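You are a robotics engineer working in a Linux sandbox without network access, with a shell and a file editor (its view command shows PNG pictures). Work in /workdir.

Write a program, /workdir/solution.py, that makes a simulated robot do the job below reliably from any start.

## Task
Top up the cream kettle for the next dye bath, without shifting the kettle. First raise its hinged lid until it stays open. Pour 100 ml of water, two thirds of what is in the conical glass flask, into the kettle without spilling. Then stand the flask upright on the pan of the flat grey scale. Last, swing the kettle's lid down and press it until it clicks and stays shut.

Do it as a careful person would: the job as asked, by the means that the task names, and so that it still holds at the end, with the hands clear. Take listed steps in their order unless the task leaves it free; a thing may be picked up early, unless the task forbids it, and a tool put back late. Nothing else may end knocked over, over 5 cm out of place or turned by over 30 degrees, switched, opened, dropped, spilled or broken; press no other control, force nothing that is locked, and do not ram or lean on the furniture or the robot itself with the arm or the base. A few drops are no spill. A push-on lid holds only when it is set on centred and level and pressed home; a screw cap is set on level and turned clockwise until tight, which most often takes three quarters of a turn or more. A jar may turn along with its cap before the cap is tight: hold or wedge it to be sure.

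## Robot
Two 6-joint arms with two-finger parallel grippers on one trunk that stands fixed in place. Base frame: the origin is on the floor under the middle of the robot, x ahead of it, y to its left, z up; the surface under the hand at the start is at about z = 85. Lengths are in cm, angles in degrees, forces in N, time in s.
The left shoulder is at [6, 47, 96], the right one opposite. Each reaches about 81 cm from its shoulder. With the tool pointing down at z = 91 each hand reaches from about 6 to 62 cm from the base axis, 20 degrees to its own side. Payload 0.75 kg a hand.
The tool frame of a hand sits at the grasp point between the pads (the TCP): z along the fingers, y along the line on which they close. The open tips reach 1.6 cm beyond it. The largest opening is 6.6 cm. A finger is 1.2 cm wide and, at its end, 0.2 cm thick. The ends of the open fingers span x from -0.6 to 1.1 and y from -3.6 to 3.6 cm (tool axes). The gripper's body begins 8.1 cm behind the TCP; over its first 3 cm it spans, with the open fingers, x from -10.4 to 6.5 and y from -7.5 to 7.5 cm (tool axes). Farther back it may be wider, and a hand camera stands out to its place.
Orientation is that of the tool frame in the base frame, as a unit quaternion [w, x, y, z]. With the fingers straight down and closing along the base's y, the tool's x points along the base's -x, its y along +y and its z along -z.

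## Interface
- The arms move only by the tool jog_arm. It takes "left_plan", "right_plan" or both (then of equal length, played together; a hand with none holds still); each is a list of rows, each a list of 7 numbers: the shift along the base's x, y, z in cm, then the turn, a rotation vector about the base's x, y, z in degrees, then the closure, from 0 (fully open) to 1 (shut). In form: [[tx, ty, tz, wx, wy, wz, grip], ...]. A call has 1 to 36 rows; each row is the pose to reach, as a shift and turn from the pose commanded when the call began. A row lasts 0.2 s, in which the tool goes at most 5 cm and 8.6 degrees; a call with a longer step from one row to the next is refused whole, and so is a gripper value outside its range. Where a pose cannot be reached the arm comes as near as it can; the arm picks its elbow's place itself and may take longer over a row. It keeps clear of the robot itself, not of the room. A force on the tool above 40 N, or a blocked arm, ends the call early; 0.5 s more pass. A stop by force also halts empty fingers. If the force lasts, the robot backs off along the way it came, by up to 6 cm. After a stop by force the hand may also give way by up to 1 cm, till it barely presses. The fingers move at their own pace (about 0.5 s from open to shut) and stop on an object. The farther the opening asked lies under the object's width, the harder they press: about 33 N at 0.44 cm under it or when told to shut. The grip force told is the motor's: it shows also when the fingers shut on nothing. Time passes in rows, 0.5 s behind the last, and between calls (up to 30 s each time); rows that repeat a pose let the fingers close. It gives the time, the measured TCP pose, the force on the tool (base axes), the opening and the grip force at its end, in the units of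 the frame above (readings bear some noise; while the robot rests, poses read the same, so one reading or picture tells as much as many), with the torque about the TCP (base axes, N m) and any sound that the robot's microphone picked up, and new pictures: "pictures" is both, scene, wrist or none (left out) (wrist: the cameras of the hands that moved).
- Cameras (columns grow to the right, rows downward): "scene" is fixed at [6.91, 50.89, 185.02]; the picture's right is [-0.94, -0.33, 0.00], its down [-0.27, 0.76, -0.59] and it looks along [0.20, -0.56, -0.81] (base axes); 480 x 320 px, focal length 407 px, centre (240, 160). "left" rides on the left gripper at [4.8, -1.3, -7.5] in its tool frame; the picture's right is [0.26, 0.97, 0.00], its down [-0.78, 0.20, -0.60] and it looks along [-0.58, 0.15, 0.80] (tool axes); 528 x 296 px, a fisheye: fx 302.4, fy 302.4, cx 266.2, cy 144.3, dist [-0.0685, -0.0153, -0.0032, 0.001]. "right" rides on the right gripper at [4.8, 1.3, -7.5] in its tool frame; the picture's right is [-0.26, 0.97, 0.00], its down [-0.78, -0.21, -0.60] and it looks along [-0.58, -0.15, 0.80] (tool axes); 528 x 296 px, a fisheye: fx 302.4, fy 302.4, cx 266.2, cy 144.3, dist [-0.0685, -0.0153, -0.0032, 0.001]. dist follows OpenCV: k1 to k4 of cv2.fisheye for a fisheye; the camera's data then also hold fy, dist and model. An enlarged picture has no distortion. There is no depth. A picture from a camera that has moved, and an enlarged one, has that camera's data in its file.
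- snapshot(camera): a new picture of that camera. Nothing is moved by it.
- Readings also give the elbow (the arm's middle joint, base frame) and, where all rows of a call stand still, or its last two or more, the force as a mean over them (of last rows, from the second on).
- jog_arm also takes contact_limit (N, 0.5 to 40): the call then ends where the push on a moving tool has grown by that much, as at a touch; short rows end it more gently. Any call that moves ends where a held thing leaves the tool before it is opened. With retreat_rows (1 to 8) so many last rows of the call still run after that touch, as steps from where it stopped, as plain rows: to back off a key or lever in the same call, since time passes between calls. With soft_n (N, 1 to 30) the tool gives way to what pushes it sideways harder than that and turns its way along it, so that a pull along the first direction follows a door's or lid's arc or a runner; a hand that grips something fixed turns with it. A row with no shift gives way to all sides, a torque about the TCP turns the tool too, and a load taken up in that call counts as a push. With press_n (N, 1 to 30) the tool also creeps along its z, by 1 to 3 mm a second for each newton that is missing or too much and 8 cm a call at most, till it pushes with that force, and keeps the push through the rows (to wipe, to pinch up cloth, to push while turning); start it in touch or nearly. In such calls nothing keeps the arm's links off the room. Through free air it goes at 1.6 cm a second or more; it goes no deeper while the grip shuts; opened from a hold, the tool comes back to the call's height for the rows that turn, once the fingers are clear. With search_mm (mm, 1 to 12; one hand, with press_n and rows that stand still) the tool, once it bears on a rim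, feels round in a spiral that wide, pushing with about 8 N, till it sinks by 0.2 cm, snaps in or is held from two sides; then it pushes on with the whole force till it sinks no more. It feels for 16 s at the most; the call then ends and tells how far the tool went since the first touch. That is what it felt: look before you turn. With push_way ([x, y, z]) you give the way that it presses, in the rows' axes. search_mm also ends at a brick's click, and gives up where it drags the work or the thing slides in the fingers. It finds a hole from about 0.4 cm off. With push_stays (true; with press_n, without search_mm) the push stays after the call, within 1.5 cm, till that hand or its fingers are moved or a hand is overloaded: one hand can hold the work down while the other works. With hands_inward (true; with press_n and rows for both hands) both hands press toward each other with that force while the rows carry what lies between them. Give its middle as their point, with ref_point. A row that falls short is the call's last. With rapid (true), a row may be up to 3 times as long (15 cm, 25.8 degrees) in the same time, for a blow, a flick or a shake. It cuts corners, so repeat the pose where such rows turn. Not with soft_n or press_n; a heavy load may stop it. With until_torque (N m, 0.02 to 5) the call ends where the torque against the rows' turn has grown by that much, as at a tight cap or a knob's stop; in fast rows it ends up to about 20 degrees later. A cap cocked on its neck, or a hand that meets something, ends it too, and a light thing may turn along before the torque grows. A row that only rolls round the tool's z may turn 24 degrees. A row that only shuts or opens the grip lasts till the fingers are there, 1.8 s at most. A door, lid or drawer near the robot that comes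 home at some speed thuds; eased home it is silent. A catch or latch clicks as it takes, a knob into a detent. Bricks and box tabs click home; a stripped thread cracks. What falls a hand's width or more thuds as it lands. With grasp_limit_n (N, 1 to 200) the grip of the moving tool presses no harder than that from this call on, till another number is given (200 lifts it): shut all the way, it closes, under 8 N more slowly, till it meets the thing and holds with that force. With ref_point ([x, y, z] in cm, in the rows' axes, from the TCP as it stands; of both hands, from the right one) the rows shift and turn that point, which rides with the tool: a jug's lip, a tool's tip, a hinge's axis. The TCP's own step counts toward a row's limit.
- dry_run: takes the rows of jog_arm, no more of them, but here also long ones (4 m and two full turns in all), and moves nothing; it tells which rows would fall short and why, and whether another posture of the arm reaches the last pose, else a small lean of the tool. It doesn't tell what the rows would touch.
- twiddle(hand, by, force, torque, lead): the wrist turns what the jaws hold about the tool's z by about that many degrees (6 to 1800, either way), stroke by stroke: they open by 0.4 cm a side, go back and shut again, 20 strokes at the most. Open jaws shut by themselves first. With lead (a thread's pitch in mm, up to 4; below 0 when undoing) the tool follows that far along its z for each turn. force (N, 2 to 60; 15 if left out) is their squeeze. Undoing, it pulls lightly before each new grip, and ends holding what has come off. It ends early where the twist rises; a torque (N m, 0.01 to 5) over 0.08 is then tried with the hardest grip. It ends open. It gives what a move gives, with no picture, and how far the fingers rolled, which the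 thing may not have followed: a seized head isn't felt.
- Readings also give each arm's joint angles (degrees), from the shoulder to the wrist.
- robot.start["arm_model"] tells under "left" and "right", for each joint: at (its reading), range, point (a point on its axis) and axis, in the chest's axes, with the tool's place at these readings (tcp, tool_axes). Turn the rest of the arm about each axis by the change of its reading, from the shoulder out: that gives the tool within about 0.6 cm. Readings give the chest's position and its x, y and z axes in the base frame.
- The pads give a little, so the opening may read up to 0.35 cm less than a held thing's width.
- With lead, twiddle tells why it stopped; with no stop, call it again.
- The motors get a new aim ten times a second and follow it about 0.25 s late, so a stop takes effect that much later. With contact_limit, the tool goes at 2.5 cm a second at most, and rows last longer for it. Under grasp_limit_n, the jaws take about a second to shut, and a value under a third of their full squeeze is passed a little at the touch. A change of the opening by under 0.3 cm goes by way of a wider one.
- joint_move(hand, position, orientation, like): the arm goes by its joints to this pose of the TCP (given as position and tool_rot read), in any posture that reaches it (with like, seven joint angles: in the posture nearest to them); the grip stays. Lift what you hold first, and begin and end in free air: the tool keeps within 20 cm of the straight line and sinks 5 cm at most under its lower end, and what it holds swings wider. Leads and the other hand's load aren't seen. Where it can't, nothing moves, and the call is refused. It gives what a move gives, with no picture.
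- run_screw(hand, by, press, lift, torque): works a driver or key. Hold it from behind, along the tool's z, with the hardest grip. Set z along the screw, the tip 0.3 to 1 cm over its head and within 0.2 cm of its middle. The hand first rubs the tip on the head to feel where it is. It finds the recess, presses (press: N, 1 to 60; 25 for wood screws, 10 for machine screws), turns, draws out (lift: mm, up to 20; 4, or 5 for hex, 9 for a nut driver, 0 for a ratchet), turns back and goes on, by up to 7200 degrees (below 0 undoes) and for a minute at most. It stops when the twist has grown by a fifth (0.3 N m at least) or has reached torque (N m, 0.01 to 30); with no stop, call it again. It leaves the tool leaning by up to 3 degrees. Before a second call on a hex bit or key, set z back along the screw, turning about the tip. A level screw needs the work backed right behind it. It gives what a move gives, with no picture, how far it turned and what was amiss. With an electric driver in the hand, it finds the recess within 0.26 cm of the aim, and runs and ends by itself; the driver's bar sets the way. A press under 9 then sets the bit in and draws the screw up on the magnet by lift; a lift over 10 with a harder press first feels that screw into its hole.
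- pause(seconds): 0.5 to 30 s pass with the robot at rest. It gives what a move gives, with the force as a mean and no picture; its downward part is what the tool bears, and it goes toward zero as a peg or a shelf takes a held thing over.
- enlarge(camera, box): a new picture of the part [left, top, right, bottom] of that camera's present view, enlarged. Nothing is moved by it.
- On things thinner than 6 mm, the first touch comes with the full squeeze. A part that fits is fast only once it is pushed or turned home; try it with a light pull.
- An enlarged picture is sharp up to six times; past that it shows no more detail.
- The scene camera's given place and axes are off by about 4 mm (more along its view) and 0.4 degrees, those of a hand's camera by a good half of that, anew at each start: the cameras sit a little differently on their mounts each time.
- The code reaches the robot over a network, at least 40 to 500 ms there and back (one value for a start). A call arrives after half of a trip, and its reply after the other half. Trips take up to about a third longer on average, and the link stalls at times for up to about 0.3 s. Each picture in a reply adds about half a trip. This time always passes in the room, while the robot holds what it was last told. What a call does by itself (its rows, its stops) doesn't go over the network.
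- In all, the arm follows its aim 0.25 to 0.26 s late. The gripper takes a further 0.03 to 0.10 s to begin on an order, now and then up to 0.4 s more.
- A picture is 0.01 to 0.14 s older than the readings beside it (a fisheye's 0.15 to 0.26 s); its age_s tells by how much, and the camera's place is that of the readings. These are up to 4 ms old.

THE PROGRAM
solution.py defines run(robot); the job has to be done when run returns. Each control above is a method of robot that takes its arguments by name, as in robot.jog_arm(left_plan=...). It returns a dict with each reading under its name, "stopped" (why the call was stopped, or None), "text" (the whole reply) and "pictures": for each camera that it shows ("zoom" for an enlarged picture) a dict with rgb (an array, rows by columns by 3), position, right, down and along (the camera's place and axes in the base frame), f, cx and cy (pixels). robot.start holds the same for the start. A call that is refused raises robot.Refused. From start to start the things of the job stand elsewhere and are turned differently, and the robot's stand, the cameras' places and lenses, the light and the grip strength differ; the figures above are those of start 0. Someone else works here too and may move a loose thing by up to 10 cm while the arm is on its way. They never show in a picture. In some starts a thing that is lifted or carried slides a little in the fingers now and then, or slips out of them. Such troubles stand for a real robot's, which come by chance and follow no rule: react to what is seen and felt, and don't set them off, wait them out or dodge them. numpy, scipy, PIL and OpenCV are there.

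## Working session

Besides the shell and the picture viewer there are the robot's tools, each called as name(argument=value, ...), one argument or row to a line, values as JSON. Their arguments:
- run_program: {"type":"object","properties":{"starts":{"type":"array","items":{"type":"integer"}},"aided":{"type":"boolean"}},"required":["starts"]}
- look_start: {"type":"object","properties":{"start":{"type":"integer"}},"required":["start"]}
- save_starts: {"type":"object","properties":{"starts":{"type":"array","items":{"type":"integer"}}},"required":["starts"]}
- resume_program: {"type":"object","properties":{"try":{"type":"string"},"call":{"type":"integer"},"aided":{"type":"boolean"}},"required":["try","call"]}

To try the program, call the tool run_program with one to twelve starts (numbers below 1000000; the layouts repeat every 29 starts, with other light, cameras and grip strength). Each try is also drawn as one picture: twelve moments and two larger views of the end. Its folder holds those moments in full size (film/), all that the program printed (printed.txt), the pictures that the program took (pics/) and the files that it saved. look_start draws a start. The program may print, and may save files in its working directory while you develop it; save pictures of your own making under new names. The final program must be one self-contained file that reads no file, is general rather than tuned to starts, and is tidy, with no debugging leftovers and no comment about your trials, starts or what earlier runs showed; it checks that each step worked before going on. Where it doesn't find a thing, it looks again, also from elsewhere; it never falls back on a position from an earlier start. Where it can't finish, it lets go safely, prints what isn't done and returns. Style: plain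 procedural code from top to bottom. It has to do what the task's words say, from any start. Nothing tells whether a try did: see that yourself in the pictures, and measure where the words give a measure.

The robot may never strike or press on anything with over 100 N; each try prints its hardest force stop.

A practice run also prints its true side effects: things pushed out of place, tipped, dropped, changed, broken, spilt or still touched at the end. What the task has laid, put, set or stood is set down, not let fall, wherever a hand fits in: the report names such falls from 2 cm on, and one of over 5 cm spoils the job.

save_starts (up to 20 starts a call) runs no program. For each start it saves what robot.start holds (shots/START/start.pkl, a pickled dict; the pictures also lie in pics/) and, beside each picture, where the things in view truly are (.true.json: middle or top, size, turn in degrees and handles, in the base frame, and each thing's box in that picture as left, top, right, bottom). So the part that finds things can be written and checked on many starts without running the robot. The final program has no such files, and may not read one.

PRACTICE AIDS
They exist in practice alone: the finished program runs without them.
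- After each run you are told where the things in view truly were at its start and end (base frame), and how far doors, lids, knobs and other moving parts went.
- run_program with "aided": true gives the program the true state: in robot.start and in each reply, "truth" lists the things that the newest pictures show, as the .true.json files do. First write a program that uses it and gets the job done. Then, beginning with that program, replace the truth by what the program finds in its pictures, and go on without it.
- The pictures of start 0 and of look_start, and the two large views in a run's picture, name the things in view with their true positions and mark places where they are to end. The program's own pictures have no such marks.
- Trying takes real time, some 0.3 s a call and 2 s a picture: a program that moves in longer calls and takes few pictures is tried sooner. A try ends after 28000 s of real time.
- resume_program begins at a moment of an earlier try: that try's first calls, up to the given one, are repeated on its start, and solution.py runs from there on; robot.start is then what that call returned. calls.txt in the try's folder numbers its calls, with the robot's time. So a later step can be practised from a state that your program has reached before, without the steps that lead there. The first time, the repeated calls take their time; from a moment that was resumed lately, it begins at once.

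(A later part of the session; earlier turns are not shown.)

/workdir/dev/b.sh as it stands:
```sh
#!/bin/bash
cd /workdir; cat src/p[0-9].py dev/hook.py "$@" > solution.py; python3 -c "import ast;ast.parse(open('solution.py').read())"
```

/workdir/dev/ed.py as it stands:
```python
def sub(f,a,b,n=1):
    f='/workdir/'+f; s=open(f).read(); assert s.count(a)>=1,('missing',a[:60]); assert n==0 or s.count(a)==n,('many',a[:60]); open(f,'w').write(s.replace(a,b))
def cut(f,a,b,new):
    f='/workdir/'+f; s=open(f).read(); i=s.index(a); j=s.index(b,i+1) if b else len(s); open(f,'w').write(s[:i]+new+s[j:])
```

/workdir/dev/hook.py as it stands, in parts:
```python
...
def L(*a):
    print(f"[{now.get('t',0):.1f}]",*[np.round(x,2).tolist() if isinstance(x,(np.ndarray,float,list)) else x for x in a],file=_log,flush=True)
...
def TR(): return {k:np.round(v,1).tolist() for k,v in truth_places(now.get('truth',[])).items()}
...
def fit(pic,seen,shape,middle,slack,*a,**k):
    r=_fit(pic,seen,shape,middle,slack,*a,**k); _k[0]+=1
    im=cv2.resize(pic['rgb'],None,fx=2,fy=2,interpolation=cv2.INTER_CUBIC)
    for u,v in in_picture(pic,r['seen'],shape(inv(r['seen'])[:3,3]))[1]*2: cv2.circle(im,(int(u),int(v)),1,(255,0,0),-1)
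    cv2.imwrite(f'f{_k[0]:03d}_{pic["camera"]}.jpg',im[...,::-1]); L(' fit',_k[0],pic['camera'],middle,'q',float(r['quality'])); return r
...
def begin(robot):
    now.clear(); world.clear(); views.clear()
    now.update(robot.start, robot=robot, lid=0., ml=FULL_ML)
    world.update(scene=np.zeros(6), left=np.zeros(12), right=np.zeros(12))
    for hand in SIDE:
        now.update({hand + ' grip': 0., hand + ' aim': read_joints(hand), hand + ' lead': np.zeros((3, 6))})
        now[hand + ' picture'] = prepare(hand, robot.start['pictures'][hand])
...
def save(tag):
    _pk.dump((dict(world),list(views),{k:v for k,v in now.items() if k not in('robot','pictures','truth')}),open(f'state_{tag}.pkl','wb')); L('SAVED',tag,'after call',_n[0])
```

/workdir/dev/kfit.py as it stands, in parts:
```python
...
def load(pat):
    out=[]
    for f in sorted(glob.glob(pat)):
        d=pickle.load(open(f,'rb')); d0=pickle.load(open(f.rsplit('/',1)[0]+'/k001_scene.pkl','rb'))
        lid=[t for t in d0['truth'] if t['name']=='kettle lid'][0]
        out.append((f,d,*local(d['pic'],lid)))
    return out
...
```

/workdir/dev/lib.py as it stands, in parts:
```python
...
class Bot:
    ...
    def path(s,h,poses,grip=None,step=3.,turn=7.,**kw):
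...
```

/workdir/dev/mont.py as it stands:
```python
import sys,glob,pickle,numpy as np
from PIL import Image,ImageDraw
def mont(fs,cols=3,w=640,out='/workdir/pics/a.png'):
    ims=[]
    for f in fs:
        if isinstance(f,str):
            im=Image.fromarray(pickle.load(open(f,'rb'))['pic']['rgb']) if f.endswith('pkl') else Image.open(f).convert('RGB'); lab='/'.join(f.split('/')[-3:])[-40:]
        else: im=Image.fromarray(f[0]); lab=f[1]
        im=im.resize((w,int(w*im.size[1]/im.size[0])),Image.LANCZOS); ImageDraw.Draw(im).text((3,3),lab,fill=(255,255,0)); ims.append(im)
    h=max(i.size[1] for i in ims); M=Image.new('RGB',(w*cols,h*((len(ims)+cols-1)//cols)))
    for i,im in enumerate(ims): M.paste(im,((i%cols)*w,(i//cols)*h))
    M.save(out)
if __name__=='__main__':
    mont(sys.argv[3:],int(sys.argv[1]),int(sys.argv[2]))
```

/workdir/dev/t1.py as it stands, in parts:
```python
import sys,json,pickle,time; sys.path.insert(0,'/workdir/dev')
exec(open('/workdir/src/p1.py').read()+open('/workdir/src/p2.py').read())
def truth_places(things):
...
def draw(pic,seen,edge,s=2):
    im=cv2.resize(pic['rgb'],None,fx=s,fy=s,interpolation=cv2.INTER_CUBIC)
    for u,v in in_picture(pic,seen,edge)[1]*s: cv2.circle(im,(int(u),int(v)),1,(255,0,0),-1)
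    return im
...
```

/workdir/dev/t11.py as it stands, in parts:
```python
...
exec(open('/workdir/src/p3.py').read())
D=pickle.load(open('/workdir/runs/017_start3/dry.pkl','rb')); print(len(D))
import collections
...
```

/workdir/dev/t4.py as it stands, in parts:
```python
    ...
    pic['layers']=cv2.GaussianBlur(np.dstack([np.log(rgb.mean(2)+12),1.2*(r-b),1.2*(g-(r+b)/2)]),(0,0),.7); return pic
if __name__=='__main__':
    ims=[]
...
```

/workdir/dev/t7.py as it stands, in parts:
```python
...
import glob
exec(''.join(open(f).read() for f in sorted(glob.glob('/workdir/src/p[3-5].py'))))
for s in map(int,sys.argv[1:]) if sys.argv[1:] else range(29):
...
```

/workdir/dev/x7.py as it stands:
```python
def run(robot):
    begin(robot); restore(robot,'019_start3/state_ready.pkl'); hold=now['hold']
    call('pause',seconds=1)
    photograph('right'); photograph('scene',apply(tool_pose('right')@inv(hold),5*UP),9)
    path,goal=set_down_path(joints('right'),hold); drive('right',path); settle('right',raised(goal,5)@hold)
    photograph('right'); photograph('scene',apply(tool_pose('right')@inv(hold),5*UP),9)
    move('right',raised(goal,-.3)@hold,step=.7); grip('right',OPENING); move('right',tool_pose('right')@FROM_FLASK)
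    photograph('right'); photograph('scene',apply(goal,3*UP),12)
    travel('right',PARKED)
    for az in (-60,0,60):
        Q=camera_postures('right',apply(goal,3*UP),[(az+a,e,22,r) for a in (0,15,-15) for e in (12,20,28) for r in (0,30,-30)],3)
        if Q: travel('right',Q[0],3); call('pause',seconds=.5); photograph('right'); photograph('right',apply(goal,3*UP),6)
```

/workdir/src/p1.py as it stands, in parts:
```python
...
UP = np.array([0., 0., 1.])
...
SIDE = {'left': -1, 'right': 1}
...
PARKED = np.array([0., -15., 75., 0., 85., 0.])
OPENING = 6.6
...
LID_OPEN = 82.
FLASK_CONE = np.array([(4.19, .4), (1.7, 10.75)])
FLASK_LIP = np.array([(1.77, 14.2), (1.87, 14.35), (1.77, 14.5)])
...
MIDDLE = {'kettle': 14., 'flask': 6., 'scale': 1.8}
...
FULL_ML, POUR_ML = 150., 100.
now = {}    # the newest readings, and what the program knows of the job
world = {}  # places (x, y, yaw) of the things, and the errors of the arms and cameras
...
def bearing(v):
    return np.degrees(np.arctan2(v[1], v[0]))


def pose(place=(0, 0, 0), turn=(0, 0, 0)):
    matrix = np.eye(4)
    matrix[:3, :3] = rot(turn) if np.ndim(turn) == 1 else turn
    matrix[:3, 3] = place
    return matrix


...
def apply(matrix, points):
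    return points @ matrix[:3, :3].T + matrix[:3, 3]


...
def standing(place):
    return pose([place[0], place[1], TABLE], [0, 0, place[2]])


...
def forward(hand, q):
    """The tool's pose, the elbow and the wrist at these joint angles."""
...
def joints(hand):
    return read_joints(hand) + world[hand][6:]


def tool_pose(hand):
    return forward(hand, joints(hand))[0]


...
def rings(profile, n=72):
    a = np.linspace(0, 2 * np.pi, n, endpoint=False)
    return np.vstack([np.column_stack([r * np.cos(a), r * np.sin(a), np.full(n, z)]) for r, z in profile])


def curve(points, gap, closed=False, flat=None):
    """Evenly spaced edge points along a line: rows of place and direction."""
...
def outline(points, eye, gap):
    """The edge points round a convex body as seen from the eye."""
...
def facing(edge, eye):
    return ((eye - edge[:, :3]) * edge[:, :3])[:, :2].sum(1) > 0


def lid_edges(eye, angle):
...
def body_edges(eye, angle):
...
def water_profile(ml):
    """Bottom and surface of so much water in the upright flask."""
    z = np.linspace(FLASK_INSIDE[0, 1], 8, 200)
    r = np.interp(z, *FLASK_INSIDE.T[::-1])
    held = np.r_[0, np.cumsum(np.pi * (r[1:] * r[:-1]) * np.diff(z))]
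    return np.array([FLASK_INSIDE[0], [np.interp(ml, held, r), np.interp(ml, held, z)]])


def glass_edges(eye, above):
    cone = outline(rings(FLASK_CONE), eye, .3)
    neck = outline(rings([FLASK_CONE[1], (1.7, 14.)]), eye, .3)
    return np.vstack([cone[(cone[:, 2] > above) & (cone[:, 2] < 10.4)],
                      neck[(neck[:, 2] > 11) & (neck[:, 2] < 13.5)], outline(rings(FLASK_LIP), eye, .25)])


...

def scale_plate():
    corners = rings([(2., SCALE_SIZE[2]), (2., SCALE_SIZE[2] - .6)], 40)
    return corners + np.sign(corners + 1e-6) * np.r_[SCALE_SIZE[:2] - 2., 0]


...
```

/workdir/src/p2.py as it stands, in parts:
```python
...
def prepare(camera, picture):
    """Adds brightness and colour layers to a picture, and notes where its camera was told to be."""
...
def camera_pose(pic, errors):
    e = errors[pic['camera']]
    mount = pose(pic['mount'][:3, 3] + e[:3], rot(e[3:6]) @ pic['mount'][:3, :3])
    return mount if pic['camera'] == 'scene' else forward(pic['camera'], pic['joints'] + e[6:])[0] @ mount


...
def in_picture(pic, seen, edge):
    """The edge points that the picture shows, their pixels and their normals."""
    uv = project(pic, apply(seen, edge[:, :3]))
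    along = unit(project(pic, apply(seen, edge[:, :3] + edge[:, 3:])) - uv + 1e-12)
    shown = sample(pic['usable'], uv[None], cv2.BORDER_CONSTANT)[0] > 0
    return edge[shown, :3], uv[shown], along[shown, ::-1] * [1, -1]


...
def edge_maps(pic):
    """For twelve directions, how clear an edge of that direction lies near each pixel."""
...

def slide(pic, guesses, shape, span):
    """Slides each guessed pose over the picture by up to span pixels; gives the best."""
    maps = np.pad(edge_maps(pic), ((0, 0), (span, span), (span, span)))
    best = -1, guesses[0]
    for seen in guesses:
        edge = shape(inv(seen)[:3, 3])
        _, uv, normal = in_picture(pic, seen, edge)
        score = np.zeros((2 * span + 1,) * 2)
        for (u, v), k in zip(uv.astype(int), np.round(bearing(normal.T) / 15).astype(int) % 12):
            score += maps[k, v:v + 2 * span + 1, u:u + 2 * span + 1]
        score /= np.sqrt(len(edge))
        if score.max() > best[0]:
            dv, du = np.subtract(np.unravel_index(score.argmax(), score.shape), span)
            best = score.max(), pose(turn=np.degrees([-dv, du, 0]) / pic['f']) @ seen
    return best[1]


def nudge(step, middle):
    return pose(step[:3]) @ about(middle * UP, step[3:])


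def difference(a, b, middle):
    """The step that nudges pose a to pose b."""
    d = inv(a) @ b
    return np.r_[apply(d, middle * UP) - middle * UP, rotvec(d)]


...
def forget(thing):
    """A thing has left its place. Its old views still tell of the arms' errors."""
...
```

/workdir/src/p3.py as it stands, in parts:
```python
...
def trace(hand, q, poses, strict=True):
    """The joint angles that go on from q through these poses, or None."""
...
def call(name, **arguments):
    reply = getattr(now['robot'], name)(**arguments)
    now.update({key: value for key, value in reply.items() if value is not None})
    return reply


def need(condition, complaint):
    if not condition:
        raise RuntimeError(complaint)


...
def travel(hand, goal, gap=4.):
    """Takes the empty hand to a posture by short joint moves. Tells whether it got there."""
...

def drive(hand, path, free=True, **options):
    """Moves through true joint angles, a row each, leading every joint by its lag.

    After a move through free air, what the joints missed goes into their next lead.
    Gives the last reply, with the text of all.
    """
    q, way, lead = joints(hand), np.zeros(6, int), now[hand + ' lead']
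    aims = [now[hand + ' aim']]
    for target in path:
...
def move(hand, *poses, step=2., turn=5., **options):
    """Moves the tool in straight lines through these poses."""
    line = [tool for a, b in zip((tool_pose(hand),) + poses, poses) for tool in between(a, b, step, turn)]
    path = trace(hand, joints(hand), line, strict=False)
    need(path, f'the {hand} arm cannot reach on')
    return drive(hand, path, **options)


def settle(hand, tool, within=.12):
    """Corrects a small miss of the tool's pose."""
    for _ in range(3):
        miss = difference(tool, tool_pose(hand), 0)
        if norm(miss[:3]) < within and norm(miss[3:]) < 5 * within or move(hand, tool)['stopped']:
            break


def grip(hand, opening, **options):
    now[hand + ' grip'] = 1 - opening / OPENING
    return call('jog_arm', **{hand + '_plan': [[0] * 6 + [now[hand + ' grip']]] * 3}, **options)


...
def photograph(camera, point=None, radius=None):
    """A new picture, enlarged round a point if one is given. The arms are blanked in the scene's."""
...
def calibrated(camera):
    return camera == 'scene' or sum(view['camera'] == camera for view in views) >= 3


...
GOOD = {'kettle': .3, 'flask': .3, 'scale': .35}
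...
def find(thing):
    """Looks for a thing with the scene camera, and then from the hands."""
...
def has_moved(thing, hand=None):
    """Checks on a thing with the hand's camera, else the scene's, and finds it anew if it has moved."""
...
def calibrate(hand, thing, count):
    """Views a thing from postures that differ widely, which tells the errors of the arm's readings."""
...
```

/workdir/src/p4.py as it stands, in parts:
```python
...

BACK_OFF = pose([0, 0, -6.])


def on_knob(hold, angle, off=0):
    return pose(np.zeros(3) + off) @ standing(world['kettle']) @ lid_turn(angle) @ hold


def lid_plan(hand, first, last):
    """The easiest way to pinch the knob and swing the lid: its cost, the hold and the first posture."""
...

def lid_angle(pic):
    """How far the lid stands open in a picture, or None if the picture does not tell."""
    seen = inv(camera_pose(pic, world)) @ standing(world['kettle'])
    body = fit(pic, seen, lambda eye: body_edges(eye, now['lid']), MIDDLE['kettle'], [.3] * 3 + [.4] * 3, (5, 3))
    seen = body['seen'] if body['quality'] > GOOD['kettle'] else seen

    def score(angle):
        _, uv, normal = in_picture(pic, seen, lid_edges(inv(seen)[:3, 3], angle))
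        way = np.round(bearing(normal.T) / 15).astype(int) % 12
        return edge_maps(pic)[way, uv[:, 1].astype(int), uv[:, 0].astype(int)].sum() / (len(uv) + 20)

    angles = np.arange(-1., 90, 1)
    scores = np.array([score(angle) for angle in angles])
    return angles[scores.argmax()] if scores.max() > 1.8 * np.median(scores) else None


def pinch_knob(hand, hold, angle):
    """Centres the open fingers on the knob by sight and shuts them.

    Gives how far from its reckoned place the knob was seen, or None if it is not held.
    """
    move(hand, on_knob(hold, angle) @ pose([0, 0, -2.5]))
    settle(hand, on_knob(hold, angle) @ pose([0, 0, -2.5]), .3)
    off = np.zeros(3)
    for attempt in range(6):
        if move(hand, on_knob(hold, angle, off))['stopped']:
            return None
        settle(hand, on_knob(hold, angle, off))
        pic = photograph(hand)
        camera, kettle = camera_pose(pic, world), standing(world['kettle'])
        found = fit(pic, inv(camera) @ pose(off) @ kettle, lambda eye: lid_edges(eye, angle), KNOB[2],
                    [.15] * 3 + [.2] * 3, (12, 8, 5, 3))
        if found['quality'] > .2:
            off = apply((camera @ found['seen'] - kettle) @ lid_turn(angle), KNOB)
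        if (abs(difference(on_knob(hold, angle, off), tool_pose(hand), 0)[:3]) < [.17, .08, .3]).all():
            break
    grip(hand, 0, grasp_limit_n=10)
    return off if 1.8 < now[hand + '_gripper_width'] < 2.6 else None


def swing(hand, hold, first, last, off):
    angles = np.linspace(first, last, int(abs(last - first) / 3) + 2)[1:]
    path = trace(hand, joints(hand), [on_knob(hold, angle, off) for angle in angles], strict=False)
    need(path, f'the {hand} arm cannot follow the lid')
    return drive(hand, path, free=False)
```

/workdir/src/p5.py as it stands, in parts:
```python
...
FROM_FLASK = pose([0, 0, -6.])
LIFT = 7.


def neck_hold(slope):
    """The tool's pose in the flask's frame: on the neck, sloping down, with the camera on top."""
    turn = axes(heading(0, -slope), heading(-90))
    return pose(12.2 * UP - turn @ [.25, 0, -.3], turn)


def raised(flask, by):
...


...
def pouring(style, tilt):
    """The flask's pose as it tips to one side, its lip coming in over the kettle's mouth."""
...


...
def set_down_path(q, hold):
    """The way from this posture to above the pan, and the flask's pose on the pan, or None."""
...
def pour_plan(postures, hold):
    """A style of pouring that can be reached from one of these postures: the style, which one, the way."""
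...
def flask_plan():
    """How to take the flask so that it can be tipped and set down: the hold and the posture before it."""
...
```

resume_program(
  try="019_start3",
  call=87,
  aided=true,
)

```text
start 3: the program crashed; ended at 115 s after 0 calls; force stops 0; side effects: flask is still touched; picture: runs/020_start3/film.png
truly, at the start (base frame, cm): kettle lid middle [38.0, 11.5, 104.9], turned to -0.0 degrees (shut 0.0, open 82.0); conical flask middle [28.9, -35.0, 92.2], turned 40.0 degrees; kettle middle [38.9, 14.2, 94.8], turned 72.0 degrees; yarn scale pan top [45.8, -15.0, 86.8], turned -90.0 degrees; wad of wool waste middle [29.5, -50.5, 85.7], turned 10.0 degrees; wad of wool waste middle [35.0, -53.5, 85.7], turned -40.0 degrees; wad of wool waste middle [41.0, -51.5, 85.7], turned -90.0 degrees; empty paper tube middle [50.0, -64.0, 86.4], turned 90.0 degrees; yarn scale tare button middle [35.4, -20.5, 86.9], slid to -0.0 (shut 0.0, open 0.2); lint roller middle [60.2, -34.9, 87.6], turned 0.0 degrees; threaded madder yarn cop middle [70.0, -59.0, 101.8], turned -90.0 degrees; rust yarn cop middle [53.5, 72.5, 87.6], turned 83.0 degrees
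truly, at the end (base frame, cm): kettle lid middle [39.4, 16.3, 110.6], turned to 82.0 degrees (shut 0.0, open 82.0); conical flask middle [45.9, -1.5, 106.9], turned 103.0 degrees; kettle middle [38.8, 14.2, 94.8], turned 72.0 degrees; yarn scale pan top [45.8, -15.0, 86.8], turned -90.0 degrees; kettle switch middle [48.7, 13.6, 87.2], turned to 0.0 degrees (shut 0.0, open 14.0); yarn scale middle [44.0, -15.0, 85.9], turned -90.0 degrees; yarn scale tare button middle [35.4, -20.5, 86.9], slid to -0.0 (shut 0.0, open 0.2); denim heather yarn cop middle [70.5, 18.5, 87.5], turned -70.0 degrees; silver marl yarn cop middle [73.7, 23.2, 91.9], turned 83.0 degrees; lint roller middle [60.2, -34.9, 87.6], turned 0.0 degrees; charcoal marl yarn cop middle [80.6, 14.0, 92.5], turned 80.0 degrees; black and white yarn ball middle [80.1, 16.2, 88.0], turned 111.0 degrees
truly, parts that move: kettle lid turns from 0 (shut) to 82 (open) degrees: -0 at the start, -0 to 82 on the way, 82 at the end; yarn scale tare button slides from 0 (shut) to 2 (open) mm: -0 at the start, -0 to -0 on the way, -0 at the end; kettle switch turns from 0 (shut) to 14 (open) degrees: -0 at the start, -0 to -0 on the way, 0 at the end; lint roller drum turns from 0 (shut) to 360 (open) degrees: -0 at the start, -0 to -0 on the way, -0 at the end; left bench drawer slides from 0 (shut) to 330 (open) mm: 0 at the start, 0 to 0 on the way, 0 at the end; stapler arm turns from 0 (shut) to 9 (open) degrees: -0 at the start, -0 to -0 on the way, -0 at the end
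Traceback (most recent call last):
  File "solution.py", line 1059, in run
    begin(robot); restore(robot,'019_start3/state_ready.pkl'); hold=now['hold']
    ~~~~~^^^^^^^
  File "solution.py", line 1053, in begin
    now[hand + ' picture'] = prepare(hand, robot.start['pictures'][hand])
                                           ~~~~~~~~~~~~~~~~~~~~~~~^^^^^^
KeyError: 'left'
```

```bash
cd /workdir; python3 - <<'E'
import sys; sys.path.insert(0,'dev')
from ed import *
sub('dev/hook.py',"        now[hand + ' picture'] = prepare(hand, robot.start['pictures'][hand])","        if hand in robot.start['pictures']: now[hand + ' picture'] = prepare(hand, robot.start['pictures'][hand])")
E
dev/b.sh dev/x7.py
```

```text
(no output)
```

resume_program(
  try="019_start3",
  call=87,
  aided=true,
)

```text
start 3: the program ran to its end; ended at 138 s after 17 calls; force stops 0; side effects: none; picture: runs/021_start3/film.png
truly, at the start (base frame, cm): kettle lid middle [38.0, 11.5, 104.9], turned to -0.0 degrees (shut 0.0, open 82.0); conical flask middle [28.9, -35.0, 92.2], turned 40.0 degrees; kettle middle [38.9, 14.2, 94.8], turned 72.0 degrees; yarn scale pan top [45.8, -15.0, 86.8], turned -90.0 degrees; wad of wool waste middle [29.5, -50.5, 85.7], turned 10.0 degrees; wad of wool waste middle [35.0, -53.5, 85.7], turned -40.0 degrees; wad of wool waste middle [41.0, -51.5, 85.7], turned -90.0 degrees; empty paper tube middle [50.0, -64.0, 86.4], turned 90.0 degrees; yarn scale tare button middle [35.4, -20.5, 86.9], slid to -0.0 (shut 0.0, open 0.2); lint roller middle [60.2, -34.9, 87.6], turned 0.0 degrees; threaded madder yarn cop middle [70.0, -59.0, 101.8], turned -90.0 degrees; rust yarn cop middle [53.5, 72.5, 87.6], turned 83.0 degrees
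truly, at the end (base frame, cm): kettle lid middle [39.4, 16.3, 110.6], turned to 82.0 degrees (shut 0.0, open 82.0); conical flask middle [45.7, -14.7, 94.0], turned 88.0 degrees; kettle middle [38.8, 14.2, 94.8], turned 72.0 degrees; yarn scale pan top [45.8, -15.0, 86.8], turned -90.0 degrees; wad of wool waste middle [35.0, -53.5, 85.7], turned -40.0 degrees; wad of wool waste middle [29.5, -50.5, 85.7], turned 10.0 degrees; wad of wool waste middle [41.0, -51.5, 85.7], turned -90.0 degrees; threaded madder yarn cop middle [70.0, -59.0, 101.8], turned -90.0 degrees; lint roller middle [60.2, -34.9, 87.6], turned 0.0 degrees; empty paper tube middle [50.0, -64.0, 86.4], turned 90.0 degrees
truly, parts that move: kettle lid turns from 0 (shut) to 82 (open) degrees: -0 at the start, -0 to 82 on the way, 82 at the end; yarn scale tare button slides from 0 (shut) to 2 (open) mm: -0 at the start, -0 to -0 on the way, -0 at the end; kettle switch turns from 0 (shut) to 14 (open) degrees: 0 at the start, 0 to 0 on the way, 0 at the end; lint roller drum turns from 0 (shut) to 360 (open) degrees: -0 at the start, -0 to -0 on the way, -0 at the end; stapler arm turns from 0 (shut) to 9 (open) degrees: -0 at the start, -0 to -0 on the way, -0 at the end
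```

```bash
cd /workdir; ls runs/021_start3/k*; python3 dev/mont.py 3 600 runs/021_start3/k*.pkl
```

```text
runs/021_start3/k002_right.pkl
runs/021_start3/k003_scene.pkl
runs/021_start3/k008_right.pkl
runs/021_start3/k009_scene.pkl
runs/021_start3/k013_right.pkl
runs/021_start3/k014_scene.pkl
```

View /workdir/pics/a.png

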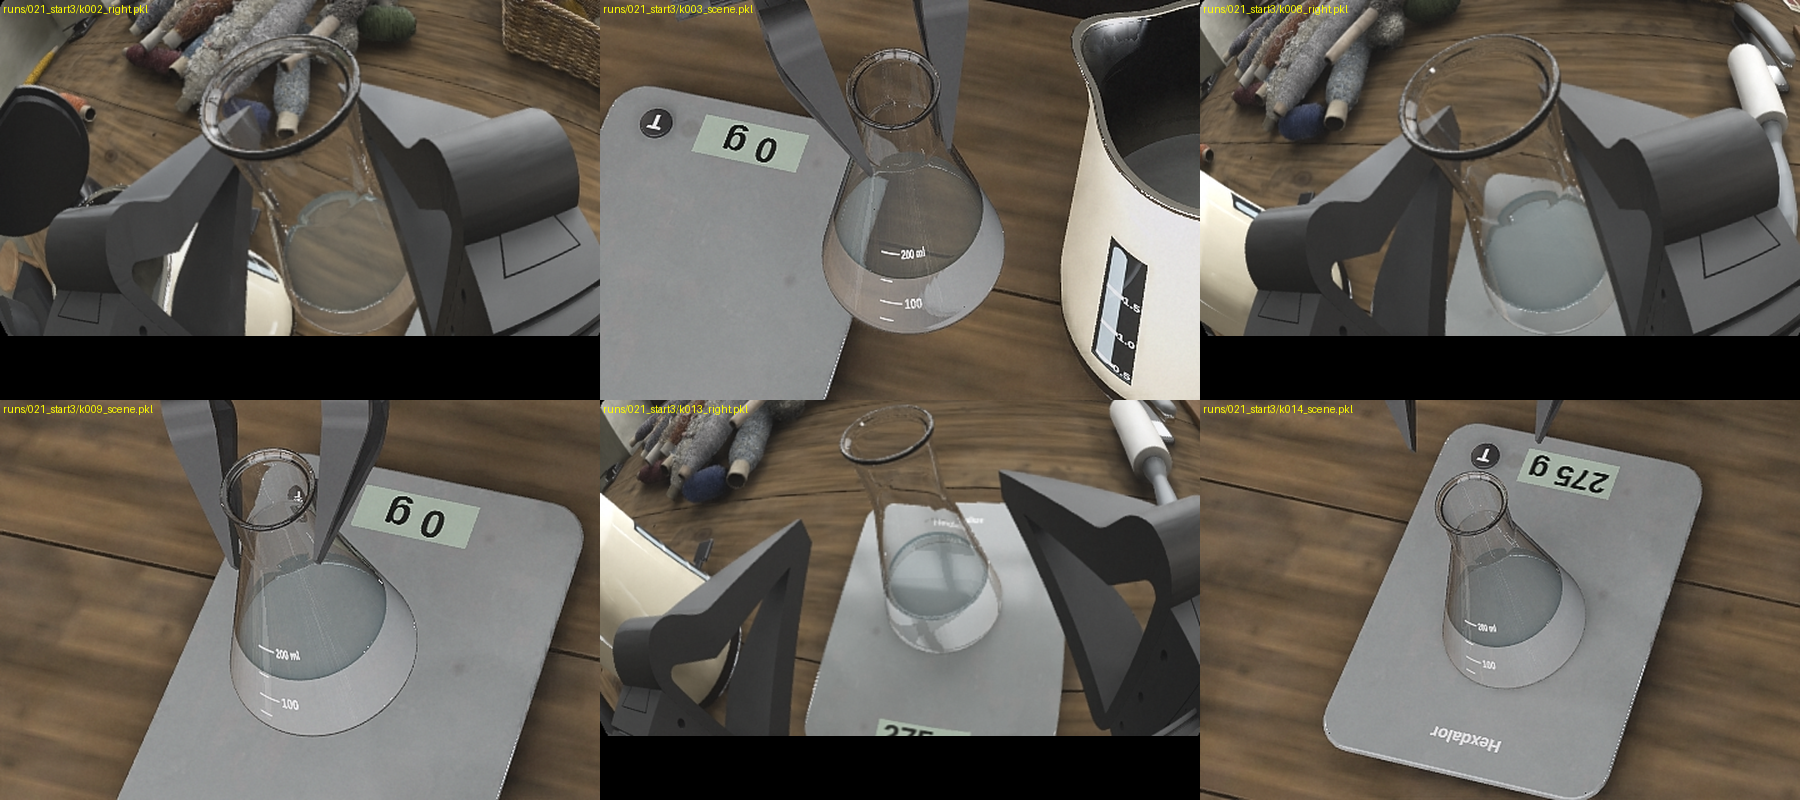

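```bash
cd /workdir; cat dev/t4.py; cat > dev/t12.py <<'E'
from t1 import *
import glob
from mont import mont
exec(''.join(open(f).read() for f in sorted(glob.glob('/workdir/src/p[3-5].py'))))
def loadk(f):
    d=pickle.load(open('/workdir/runs/'+f,'rb')); world.clear(); world.update(d['world']); now.update(d['now']); p=d['pic']; u=p['usable']; q=prepare(p['camera'],p); q['usable']=u; return q
def bare(eye):
    cone=outline(rings(FLASK_CONE),eye,.3)
    return np.vstack([cone[cone[:,2]<10.4],outline(rings(FLASK_LIP),eye,.25)])
if __name__=='__main__':
  ims=[]
  for f,ml in (('021_start3/k003_scene.pkl',150),('021_start3/k009_scene.pkl',150),('019_start3/k141_scene.pkl',68),(sorted(glob.glob('/workdir/runs/019_start13/k1*scene.pkl'))[-2][14:],73)):
    pic=loadk(f); flask=tool_pose('right')@inv(now['hold']); cam=camera_pose(pic,world)
    seen=slide(pic,[inv(cam)@flask],bare,25); r=fit(pic,seen,bare,6,[.5,.5,.5,.7,.7,.01])
    M=np.arange(20,170,2.); S=[]
    for m in M:
        e=curve(rings(water_profile(m)[1:]),.2,True); e=e[facing(e,inv(r['seen'])[:3,3])]
        _,uv,n=in_picture(pic,r['seen'],e); way=np.round(bearing(n.T)/15).astype(int)%12
        S.append(edge_maps(pic)[way,uv[:,1].astype(int),uv[:,0].astype(int)].mean())
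    S=np.array(S); print(f,ml,round(r['quality'],2),difference(flask,cam@r['seen'],6).round(2),M[S.argmax()],S.max().round(2),np.median(S).round(2))
    ims.append((draw(pic,r['seen'],np.vstack([bare(inv(r['seen'])[:3,3]),curve(rings(water_profile(ml)[1:]),.4,True)]),3)[:,300:1150],f))
  mont(ims,2,850)
E
cd dev; python3 t12.py
```

```text
from t1 import *
from mont import mont
exec(open('/workdir/src/p3.py').read())
def loadk(f):
    d=pickle.load(open(f,'rb')); world.clear(); world.update(d['world']); now.update(d['now']); pic=d['pic']
    rgb=pic['rgb'].astype(np.float32); r,g,b=np.log(rgb+12).transpose(2,0,1)
    pic['layers']=cv2.GaussianBlur(np.dstack([np.log(rgb.mean(2)+12),1.2*(r-b),1.2*(g-(r+b)/2)]),(0,0),.7); return pic
if __name__=='__main__':
    ims=[]
    for f in sys.argv[1:]:
        pic=loadk(f); T=truth_places(now['truth']); a=[t for t in now['truth'] if t['name']=='kettle lid'][0]; print(a); now['lid']=a['now']
        seen=inv(camera_pose(pic,world))@standing(world['kettle']); pic['rgb']=(255*(pic['rgb']/255.)**.6).astype(np.uint8)
        ims.append((draw(pic,seen,edges('kettle',inv(seen)[:3,3])),f[-20:]))
    mont(ims,2,960)
021_start3/k003_scene.pkl 150 0.72 [-0.03  0.21 -0.01 -0.84  0.25 -0.04] 148.0 0.52 0.08
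021_start3/k009_scene.pkl 150 0.67 [-0.02  0.15  0.2  -0.41  0.63 -0.04] 148.0 0.47 0.04
019_start3/k141_scene.pkl 68 0.73 [-0.05  0.26  0.01 -0.47  0.11 -0.07] 68.0 0.53 0.1
019_start13/k141_scene.pkl 73 0.68 [ 0.24 -0.6   0.46 -0.16  0.13  0.08] 82.0 0.55 0.06
```

View /workdir/pics/a.png

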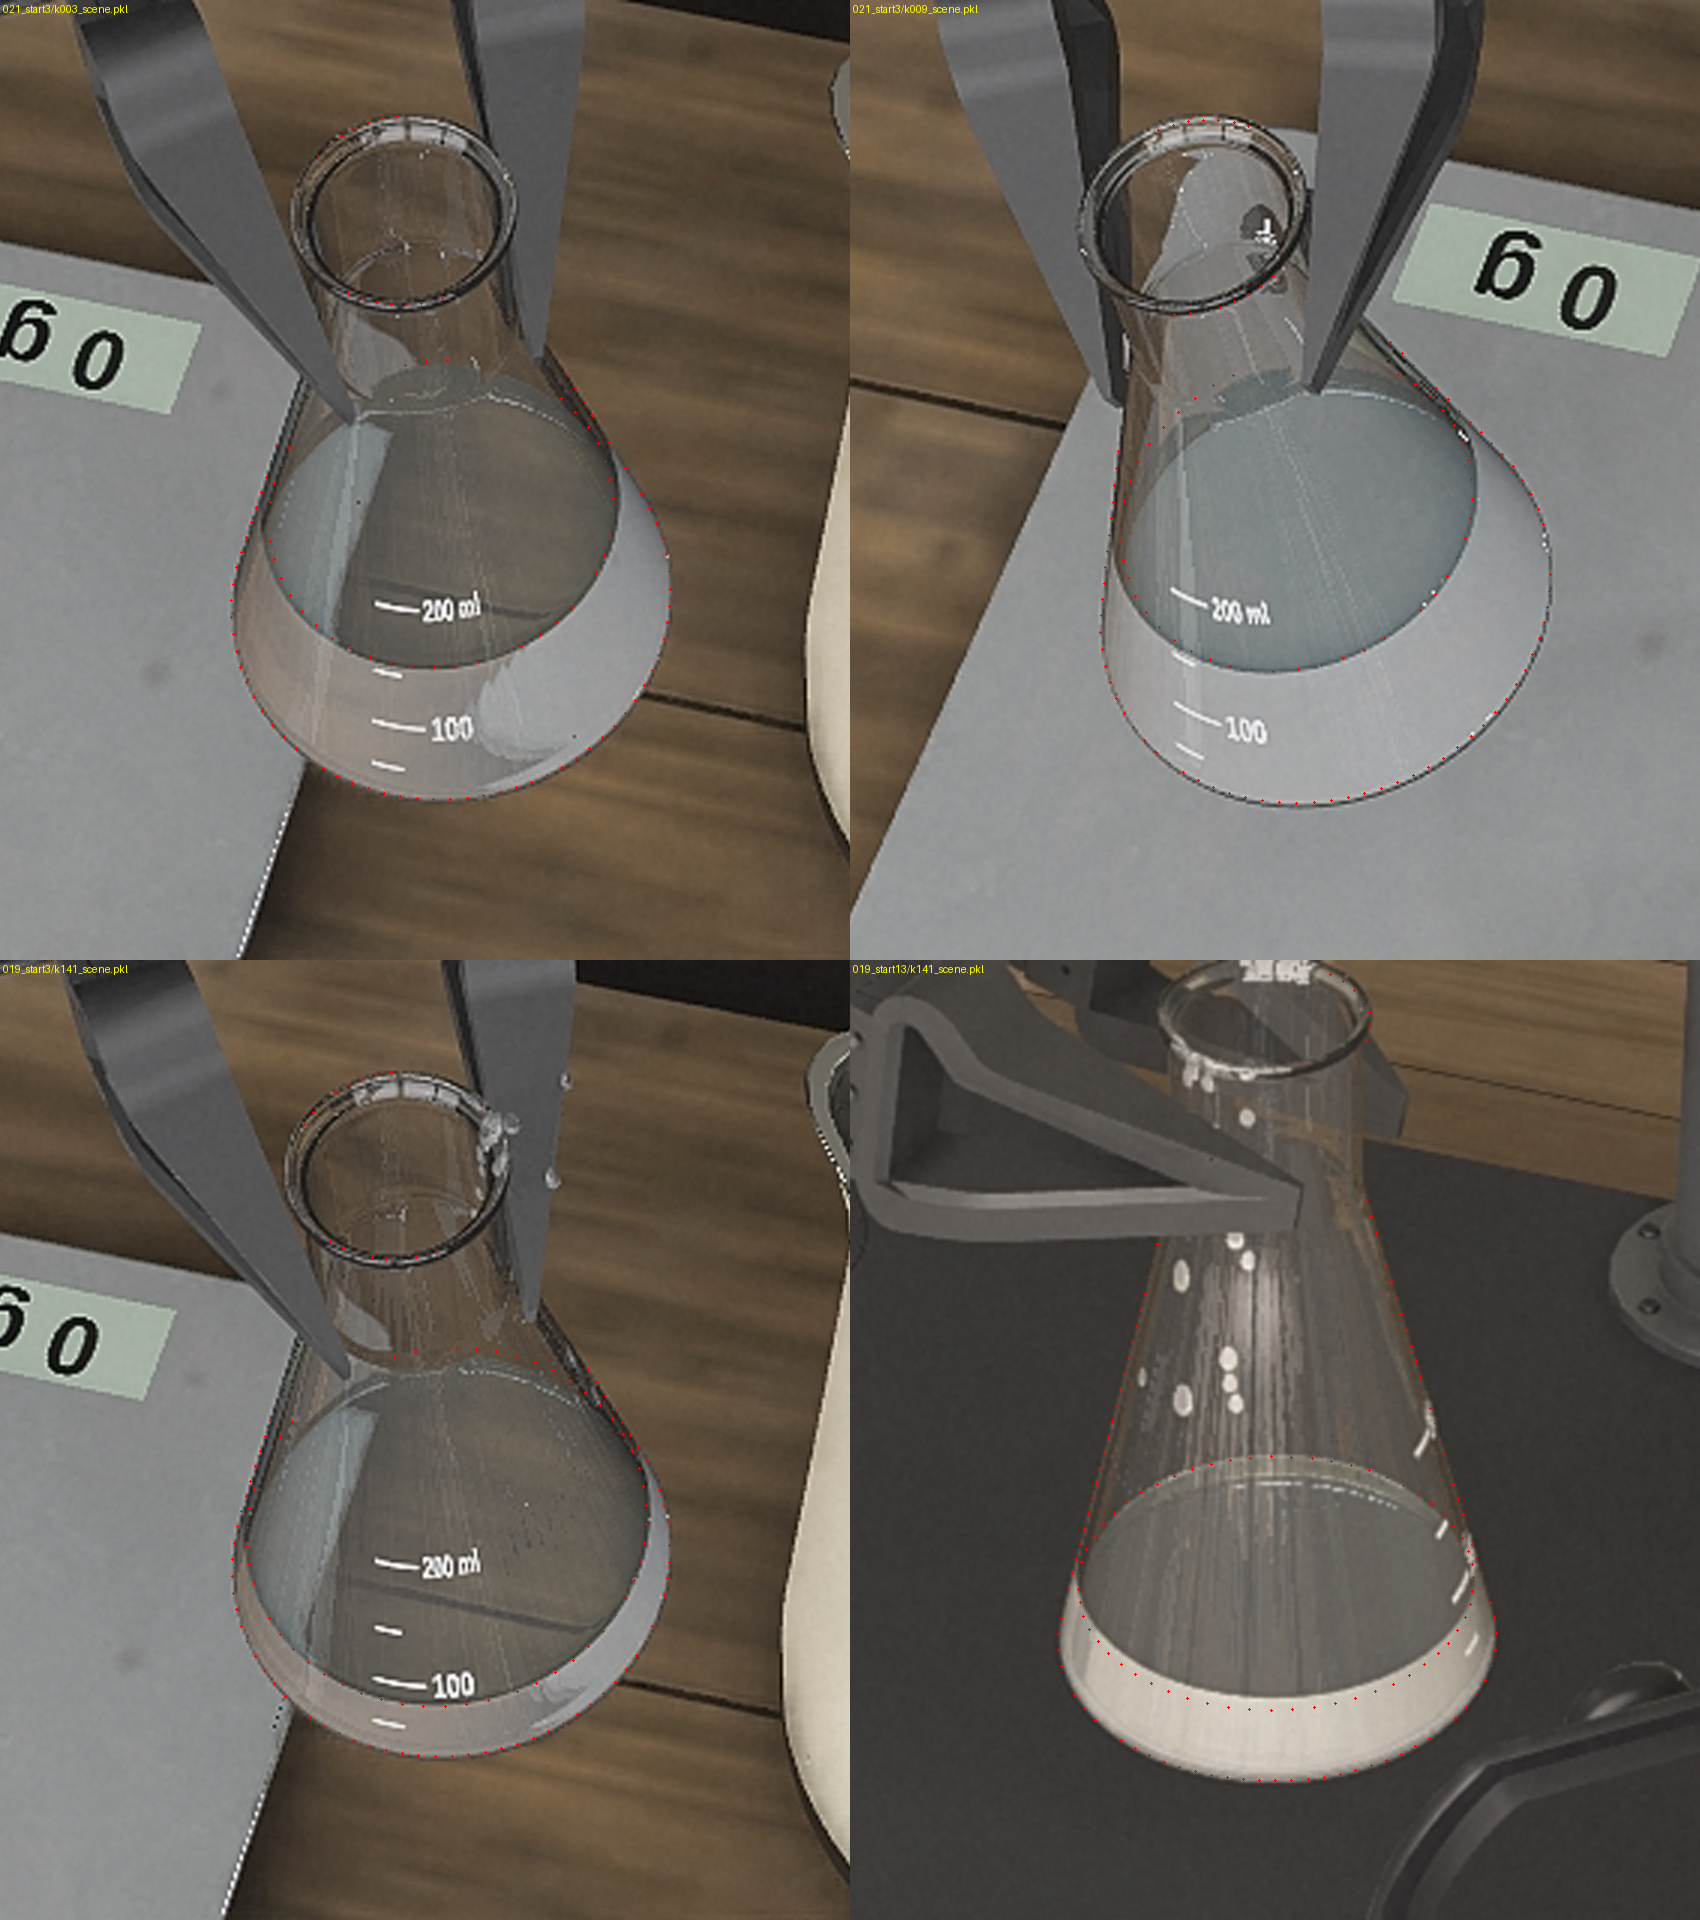

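```bash
cd /workdir; python3 - <<'E'
import sys; sys.path.insert(0,'dev')
from ed import *
sub('src/p1.py','''def scale_plate():''','''def bare_edges(eye):
    return glass_edges(eye, 0)


def surface_edges(eye, ml):
    surface = curve(rings(water_profile(ml)[1:]), .15, True)
    return surface[facing(surface, eye)]


def scale_plate():''')
sub('src/p2.py','''def slide(pic, guesses''','''def agreement(pic, seen, edge):
    """How well the picture's edges agree with these."""
    _, uv, normal = in_picture(pic, seen, edge)
    way = np.round(bearing(normal.T) / 15).astype(int) % 12
    return edge_maps(pic)[way, uv[:, 1].astype(int), uv[:, 0].astype(int)].sum() / (len(uv) + 20)


def slide(pic, guesses''')
cut('src/p4.py','def lid_angle(','def pinch_knob','''def lid_angle(camera):
    """How far a camera sees the lid stand open, or None if its picture does not tell."""
    middle = apply(standing(world['kettle']), 21 * UP)
    pic = photograph(camera, middle, 17) if camera == 'scene' else photograph(camera)
    seen = inv(camera_pose(pic, world)) @ standing(world['kettle'])
    body = fit(pic, seen, lambda eye: body_edges(eye, now['lid']), MIDDLE['kettle'], [.3] * 3 + [.4] * 3, (5, 3))
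    seen = body['seen'] if body['quality'] > GOOD['kettle'] else seen
    angles = np.arange(-1., 90)
    scores = [agreement(pic, seen, lid_edges(inv(seen)[:3, 3], angle)) for angle in angles]
    return angles[np.argmax(scores)] if max(scores) > 1.8 * np.median(scores) else None


''')
open('src/p4.py','a').write('''def let_go_of_knob(hand):
    grip(hand, KNOB_OPENING)
    move(hand, tool_pose(hand) @ BACK_OFF)


def take_knob(first, last):
    """Pinches the knob for a swing between these angles. Gives the hand, the hold and its offset."""
    for _ in range(6):
        hand = min(SIDE, key=lambda hand: lid_plan(hand, first, last)[0] + 60 * (hand == 'right'))
        if hand != now.get('lid hand', hand):
            park(now['lid hand'])
        now['lid hand'] = hand
        if not any(view['camera'] == hand and view['place'].startswith('kettle') for view in views):
            calibrate(hand, 'kettle', 4)
        _, hold, q = lid_plan(hand, first, last)
        need(hold is not None, 'neither hand can reach the knob of the lid')
        grip(hand, KNOB_OPENING)
        if travel(hand, q, 3.) and not has_moved('kettle', hand):
            off = pinch_knob(hand, hold, first)
            if off is not None:
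                return hand, hold, off
            let_go_of_knob(hand)
        has_moved('kettle')
    need(False, 'the knob of the lid could not be pinched')


def note_lid(hand):
    """Looks how far the lid stands open."""
    for camera in ('scene', hand):
        angle = lid_angle(camera)
        if angle is not None:
            now['lid'] = LID_OPEN if angle > 72 else 0. if angle < 3 else angle
            return
    need(False, 'the lid cannot be seen')


def open_lid():
    for last in (80, 82, 84):
        first = now['lid']
        hand, hold, off = take_knob(first, last)
        swing(hand, hold, first, last, off)
        now['lid'] = LID_OPEN
        let_go_of_knob(hand)
        call('pause', seconds=1.)
        note_lid(hand)
        if now['lid'] == LID_OPEN:
            return park(hand)
    need(False, 'the lid does not stay open')


def shut_lid():
    for _ in range(3):
        first = now['lid']
        hand, hold, off = take_knob(first, 0)
        heard = swing(hand, hold, first, 5, off)['text']
        for depth in np.arange(0, 2.1, .4):
            if 'click' in heard:
                break
            heard = move(hand, pose(-depth * UP) @ on_knob(hold, 0, off), step=.25, free=False)['text']
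        now['lid'] = 0.
        let_go_of_knob(hand)
        call('pause', seconds=1.)
        note_lid(hand)
        if now['lid'] == 0 and 'click' in heard:
            return park(hand)
    need(False, 'the lid did not click shut')


''')
sub('src/p4.py','BACK_OFF = pose([0, 0, -6.])','BACK_OFF = pose([0, 0, -6.])\nKNOB_OPENING = 4.6')
sub('src/p3.py','''def drive(hand, path''','''def park(hand):
    need(travel(hand, PARKED) or travel(hand, PARKED, 2.), f'the {hand} arm found no way back')


def drive(hand, path''')
open('src/p6.py','w').write('''

def flask_pose():
    return tool_pose('right') @ inv(now['hold'])


def flask_tilt():
    return np.degrees(np.arccos(flask_pose()[2, 2]))


def in_fingers():
    return 2.7 < now['right_gripper_width'] < 4.2


def carry(path):
    need(path, 'there is no way on for the flask')
    stopped = drive('right', path)['stopped']
    need(in_fingers(), 'the flask left the fingers')
    need(not stopped, f'the arm with the flask was stopped: {stopped}')


def check_hold():
    """Sees how the flask lies in the fingers now."""
    pic = photograph('right')
    seen = inv(camera_pose(pic, world)) @ flask_pose()
    steps = itertools.product((0, -.4, .4), [0], (0, .5, -.5, -1, -1.5), [0], [0], [0])
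    fits = [fit(pic, seen @ nudge(step, NECK), bare_edges, NECK, [.3, .1, .3, .3, 3, .01], (12, 8, 5, 3))
            for step in np.array(list(steps))]
    best = max(fits, key=lambda found: found['quality'])
    if best['quality'] > GOOD['flask']:
        now['hold'] = inv(nudge(difference(seen, best['seen'], NECK) * [1, 0, 1, 0, 1, 0], NECK)) @ now['hold']


def take_flask():
    """Takes the flask by the neck and lifts it."""
    if not calibrated('right'):
        calibrate('right', 'flask', 3)
    if not any(view['camera'] == 'right' and view['place'].startswith('scale') for view in views):
        calibrate('right', 'scale', 2)
    for _ in range(6):
        plan = flask_plan()
        need(plan, 'there is no way to take the flask and tip it over the kettle')
        hold, q = plan[:2]
        azimuth = bearing(forward('right', q)[0][:, 2])
        grip('right', OPENING)
        if not travel('right', q, 3.):
            has_moved('flask')
            continue
        for back in (3., 0.):
            if has_moved('flask', 'right'):
                break
            flask = standing([*world['flask'][:2], azimuth])
            if move('right', flask @ hold @ pose([0, 0, -back]))['stopped']:
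                break
        else:
            settle('right', flask @ hold, .2)
            grip('right', 0, grasp_limit_n=200)
            now.update({'hold': hold, 'flask home': flask})
            if in_fingers():
                move('right', raised(flask, 1.5) @ hold, step=.5)
            if in_fingers():
                move('right', raised(flask, LIFT) @ hold)
            if in_fingers():
                return forget('flask')
            now['hold'] = None
            grip('right', OPENING)
        move('right', forward('right', q)[0])
        has_moved('flask', 'right')
    need(False, 'the flask could not be taken')


def tip(style, last, step):
    first = flask_tilt()
    tilts = np.linspace(first, last, int(abs(last - first) / step) + 2)[1:]
    carry(trace('right', joints('right'), [pouring(style, tilt) @ now['hold'] for tilt in tilts], strict=False))


def pour(tilt):
    """Tips the flask over the kettle as far as this, and rights it. Gives the tilt that it reached."""
    for _ in range(4):
        check_hold()
        has_moved('kettle')
        plan = pour_plan([joints('right')], now['hold'])
        need(plan, 'there is no way to tip the flask over the kettle')
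        style, _, path = plan
        carry(path)
        if has_moved('kettle'):
            continue
        check_hold()
        tip(style, 62, 4)
        if not has_moved('kettle'):
            break
        tip(style, 0, 4)
    else:
        need(False, 'the kettle keeps moving')
    check_hold()
    tip(style, 72, 2)
    tip(style, tilt - 1.5, .7)
    for _ in range(3):
        if tilt - flask_tilt() > .2:
            roll = np.array([0, 0, 0, 0, 0, style[2] * (tilt - flask_tilt())])
            carry(np.linspace(joints('right'), joints('right') + roll, 4)[1:])
    call('pause', seconds=3.)
    reached = flask_tilt()
    tip(style, 65, 4)
    tip(style, 0, 4)
    return reached


def over_pan():
    """Takes the flask to above the pan. Gives the pose in which it is to stand there."""
    for _ in range(4):
        check_hold()
        has_moved('scale')
        way = set_down_path(joints('right'), now['hold'])
        need(way, 'there is no way to the scale')
        carry(way[0])
        if not has_moved('scale'):
            return way[1]
    need(False, 'the scale keeps moving')


def water_left():
    """How many ml the scene camera sees in the upright flask, or None."""
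    amounts, readings = np.arange(20., 165), []
    for seconds in (2., .7, .6):
        call('pause', seconds=seconds)
        pic = photograph('scene', apply(flask_pose(), 6 * UP), 8)
        seen = slide(pic, [inv(camera_pose(pic, world)) @ flask_pose()], bare_edges, 30)
        found = fit(pic, seen, bare_edges, MIDDLE['flask'], [.5, .5, .5, .7, .7, .01])
        if found['quality'] > GOOD['flask']:
            eye = inv(found['seen'])[:3, 3]
            scores = [agreement(pic, found['seen'], surface_edges(eye, ml)) for ml in amounts]
            if max(scores) > .15:
                readings.append(amounts[np.argmax(scores)])
    return np.median(readings) if readings else None


def stand_flask(goal):
    """Lowers the flask till it bears on what is under this pose, lets go and draws back."""
    check_hold()
    move('right', raised(goal, 1.2) @ now['hold'])
    settle('right', raised(goal, 1.2) @ now['hold'], .2)
    move('right', raised(goal, -.5) @ now['hold'], step=.3, free=False)
    grip('right', OPENING)
    now['hold'] = None
    move('right', tool_pose('right') @ FROM_FLASK)
    world['flask'] = np.r_[goal[:2, 3], 0]


def top_up():
    take_flask()
    wanted, tilt = FULL_ML - POUR_ML, 92.
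    for _ in range(4):
        reached = pour(tilt)
        now['on pan'] = over_pan()
        left = water_left()
        need(left, 'the water in the flask cannot be seen')
        now['ml'] = left
        if left < wanted + 5:
            return
        tilt = reached + (left - wanted - 1) / 7.


def weigh():
    stand_flask(now['on pan'])
    park('right')


def run(robot):
    begin(robot)
    for thing in ('kettle', 'flask', 'scale'):
        find(thing)
    open_lid()
    top_up()
    weigh()
    shut_lid()
''')
sub('src/p5.py','LIFT = 7.','LIFT = 7.\nNECK = 12.2')
sub('src/p5.py','pose(12.2 * UP','pose(NECK * UP')
E
cat > dev/x8.py <<'E'
def _wrap(name,after=None):
    f=globals()[name]
    def g(*a,**k):
        L('>>',name); r=f(*a,**k); L('<<',name,str(r)[:60] if name in('water_left','lid_angle','has_moved','pour','pinch_knob') else '',TR())
        if after: after(r)
        return r
    globals()[name]=g
for _f in ('take_knob','pinch_knob','swing','lid_angle','water_left','pour','has_moved','let_go_of_knob','over_pan'): _wrap(_f)
_wrap('check_hold',lambda r:L('HOLD',difference(inv(neck_hold(np.degrees(np.arcsin(-now['hold'][2,2])))),inv(now['hold']),NECK),'slope',float(np.degrees(np.arcsin(-now['hold'][2,2]))),'pose',apply(flask_pose(),7.25*UP),float(flask_tilt())))
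for _f in ('open_lid','take_flask','top_up','weigh','shut_lid'): _wrap(_f,lambda r,n=_f:save(n))
_wrap('stand_flask',lambda r:cv2.imwrite('display.png',photograph('scene',apply(standing(world['scale']),np.array([-4,0,2.])),9)['rgb'][...,::-1]))
_f0=fit
def fit(pic,seen,shape,middle,*a,**k):
    return (_fit if middle==NECK else _f0)(pic,seen,shape,middle,*a,**k)
E
dev/b.sh dev/x8.py
```

```text
(no output)
```

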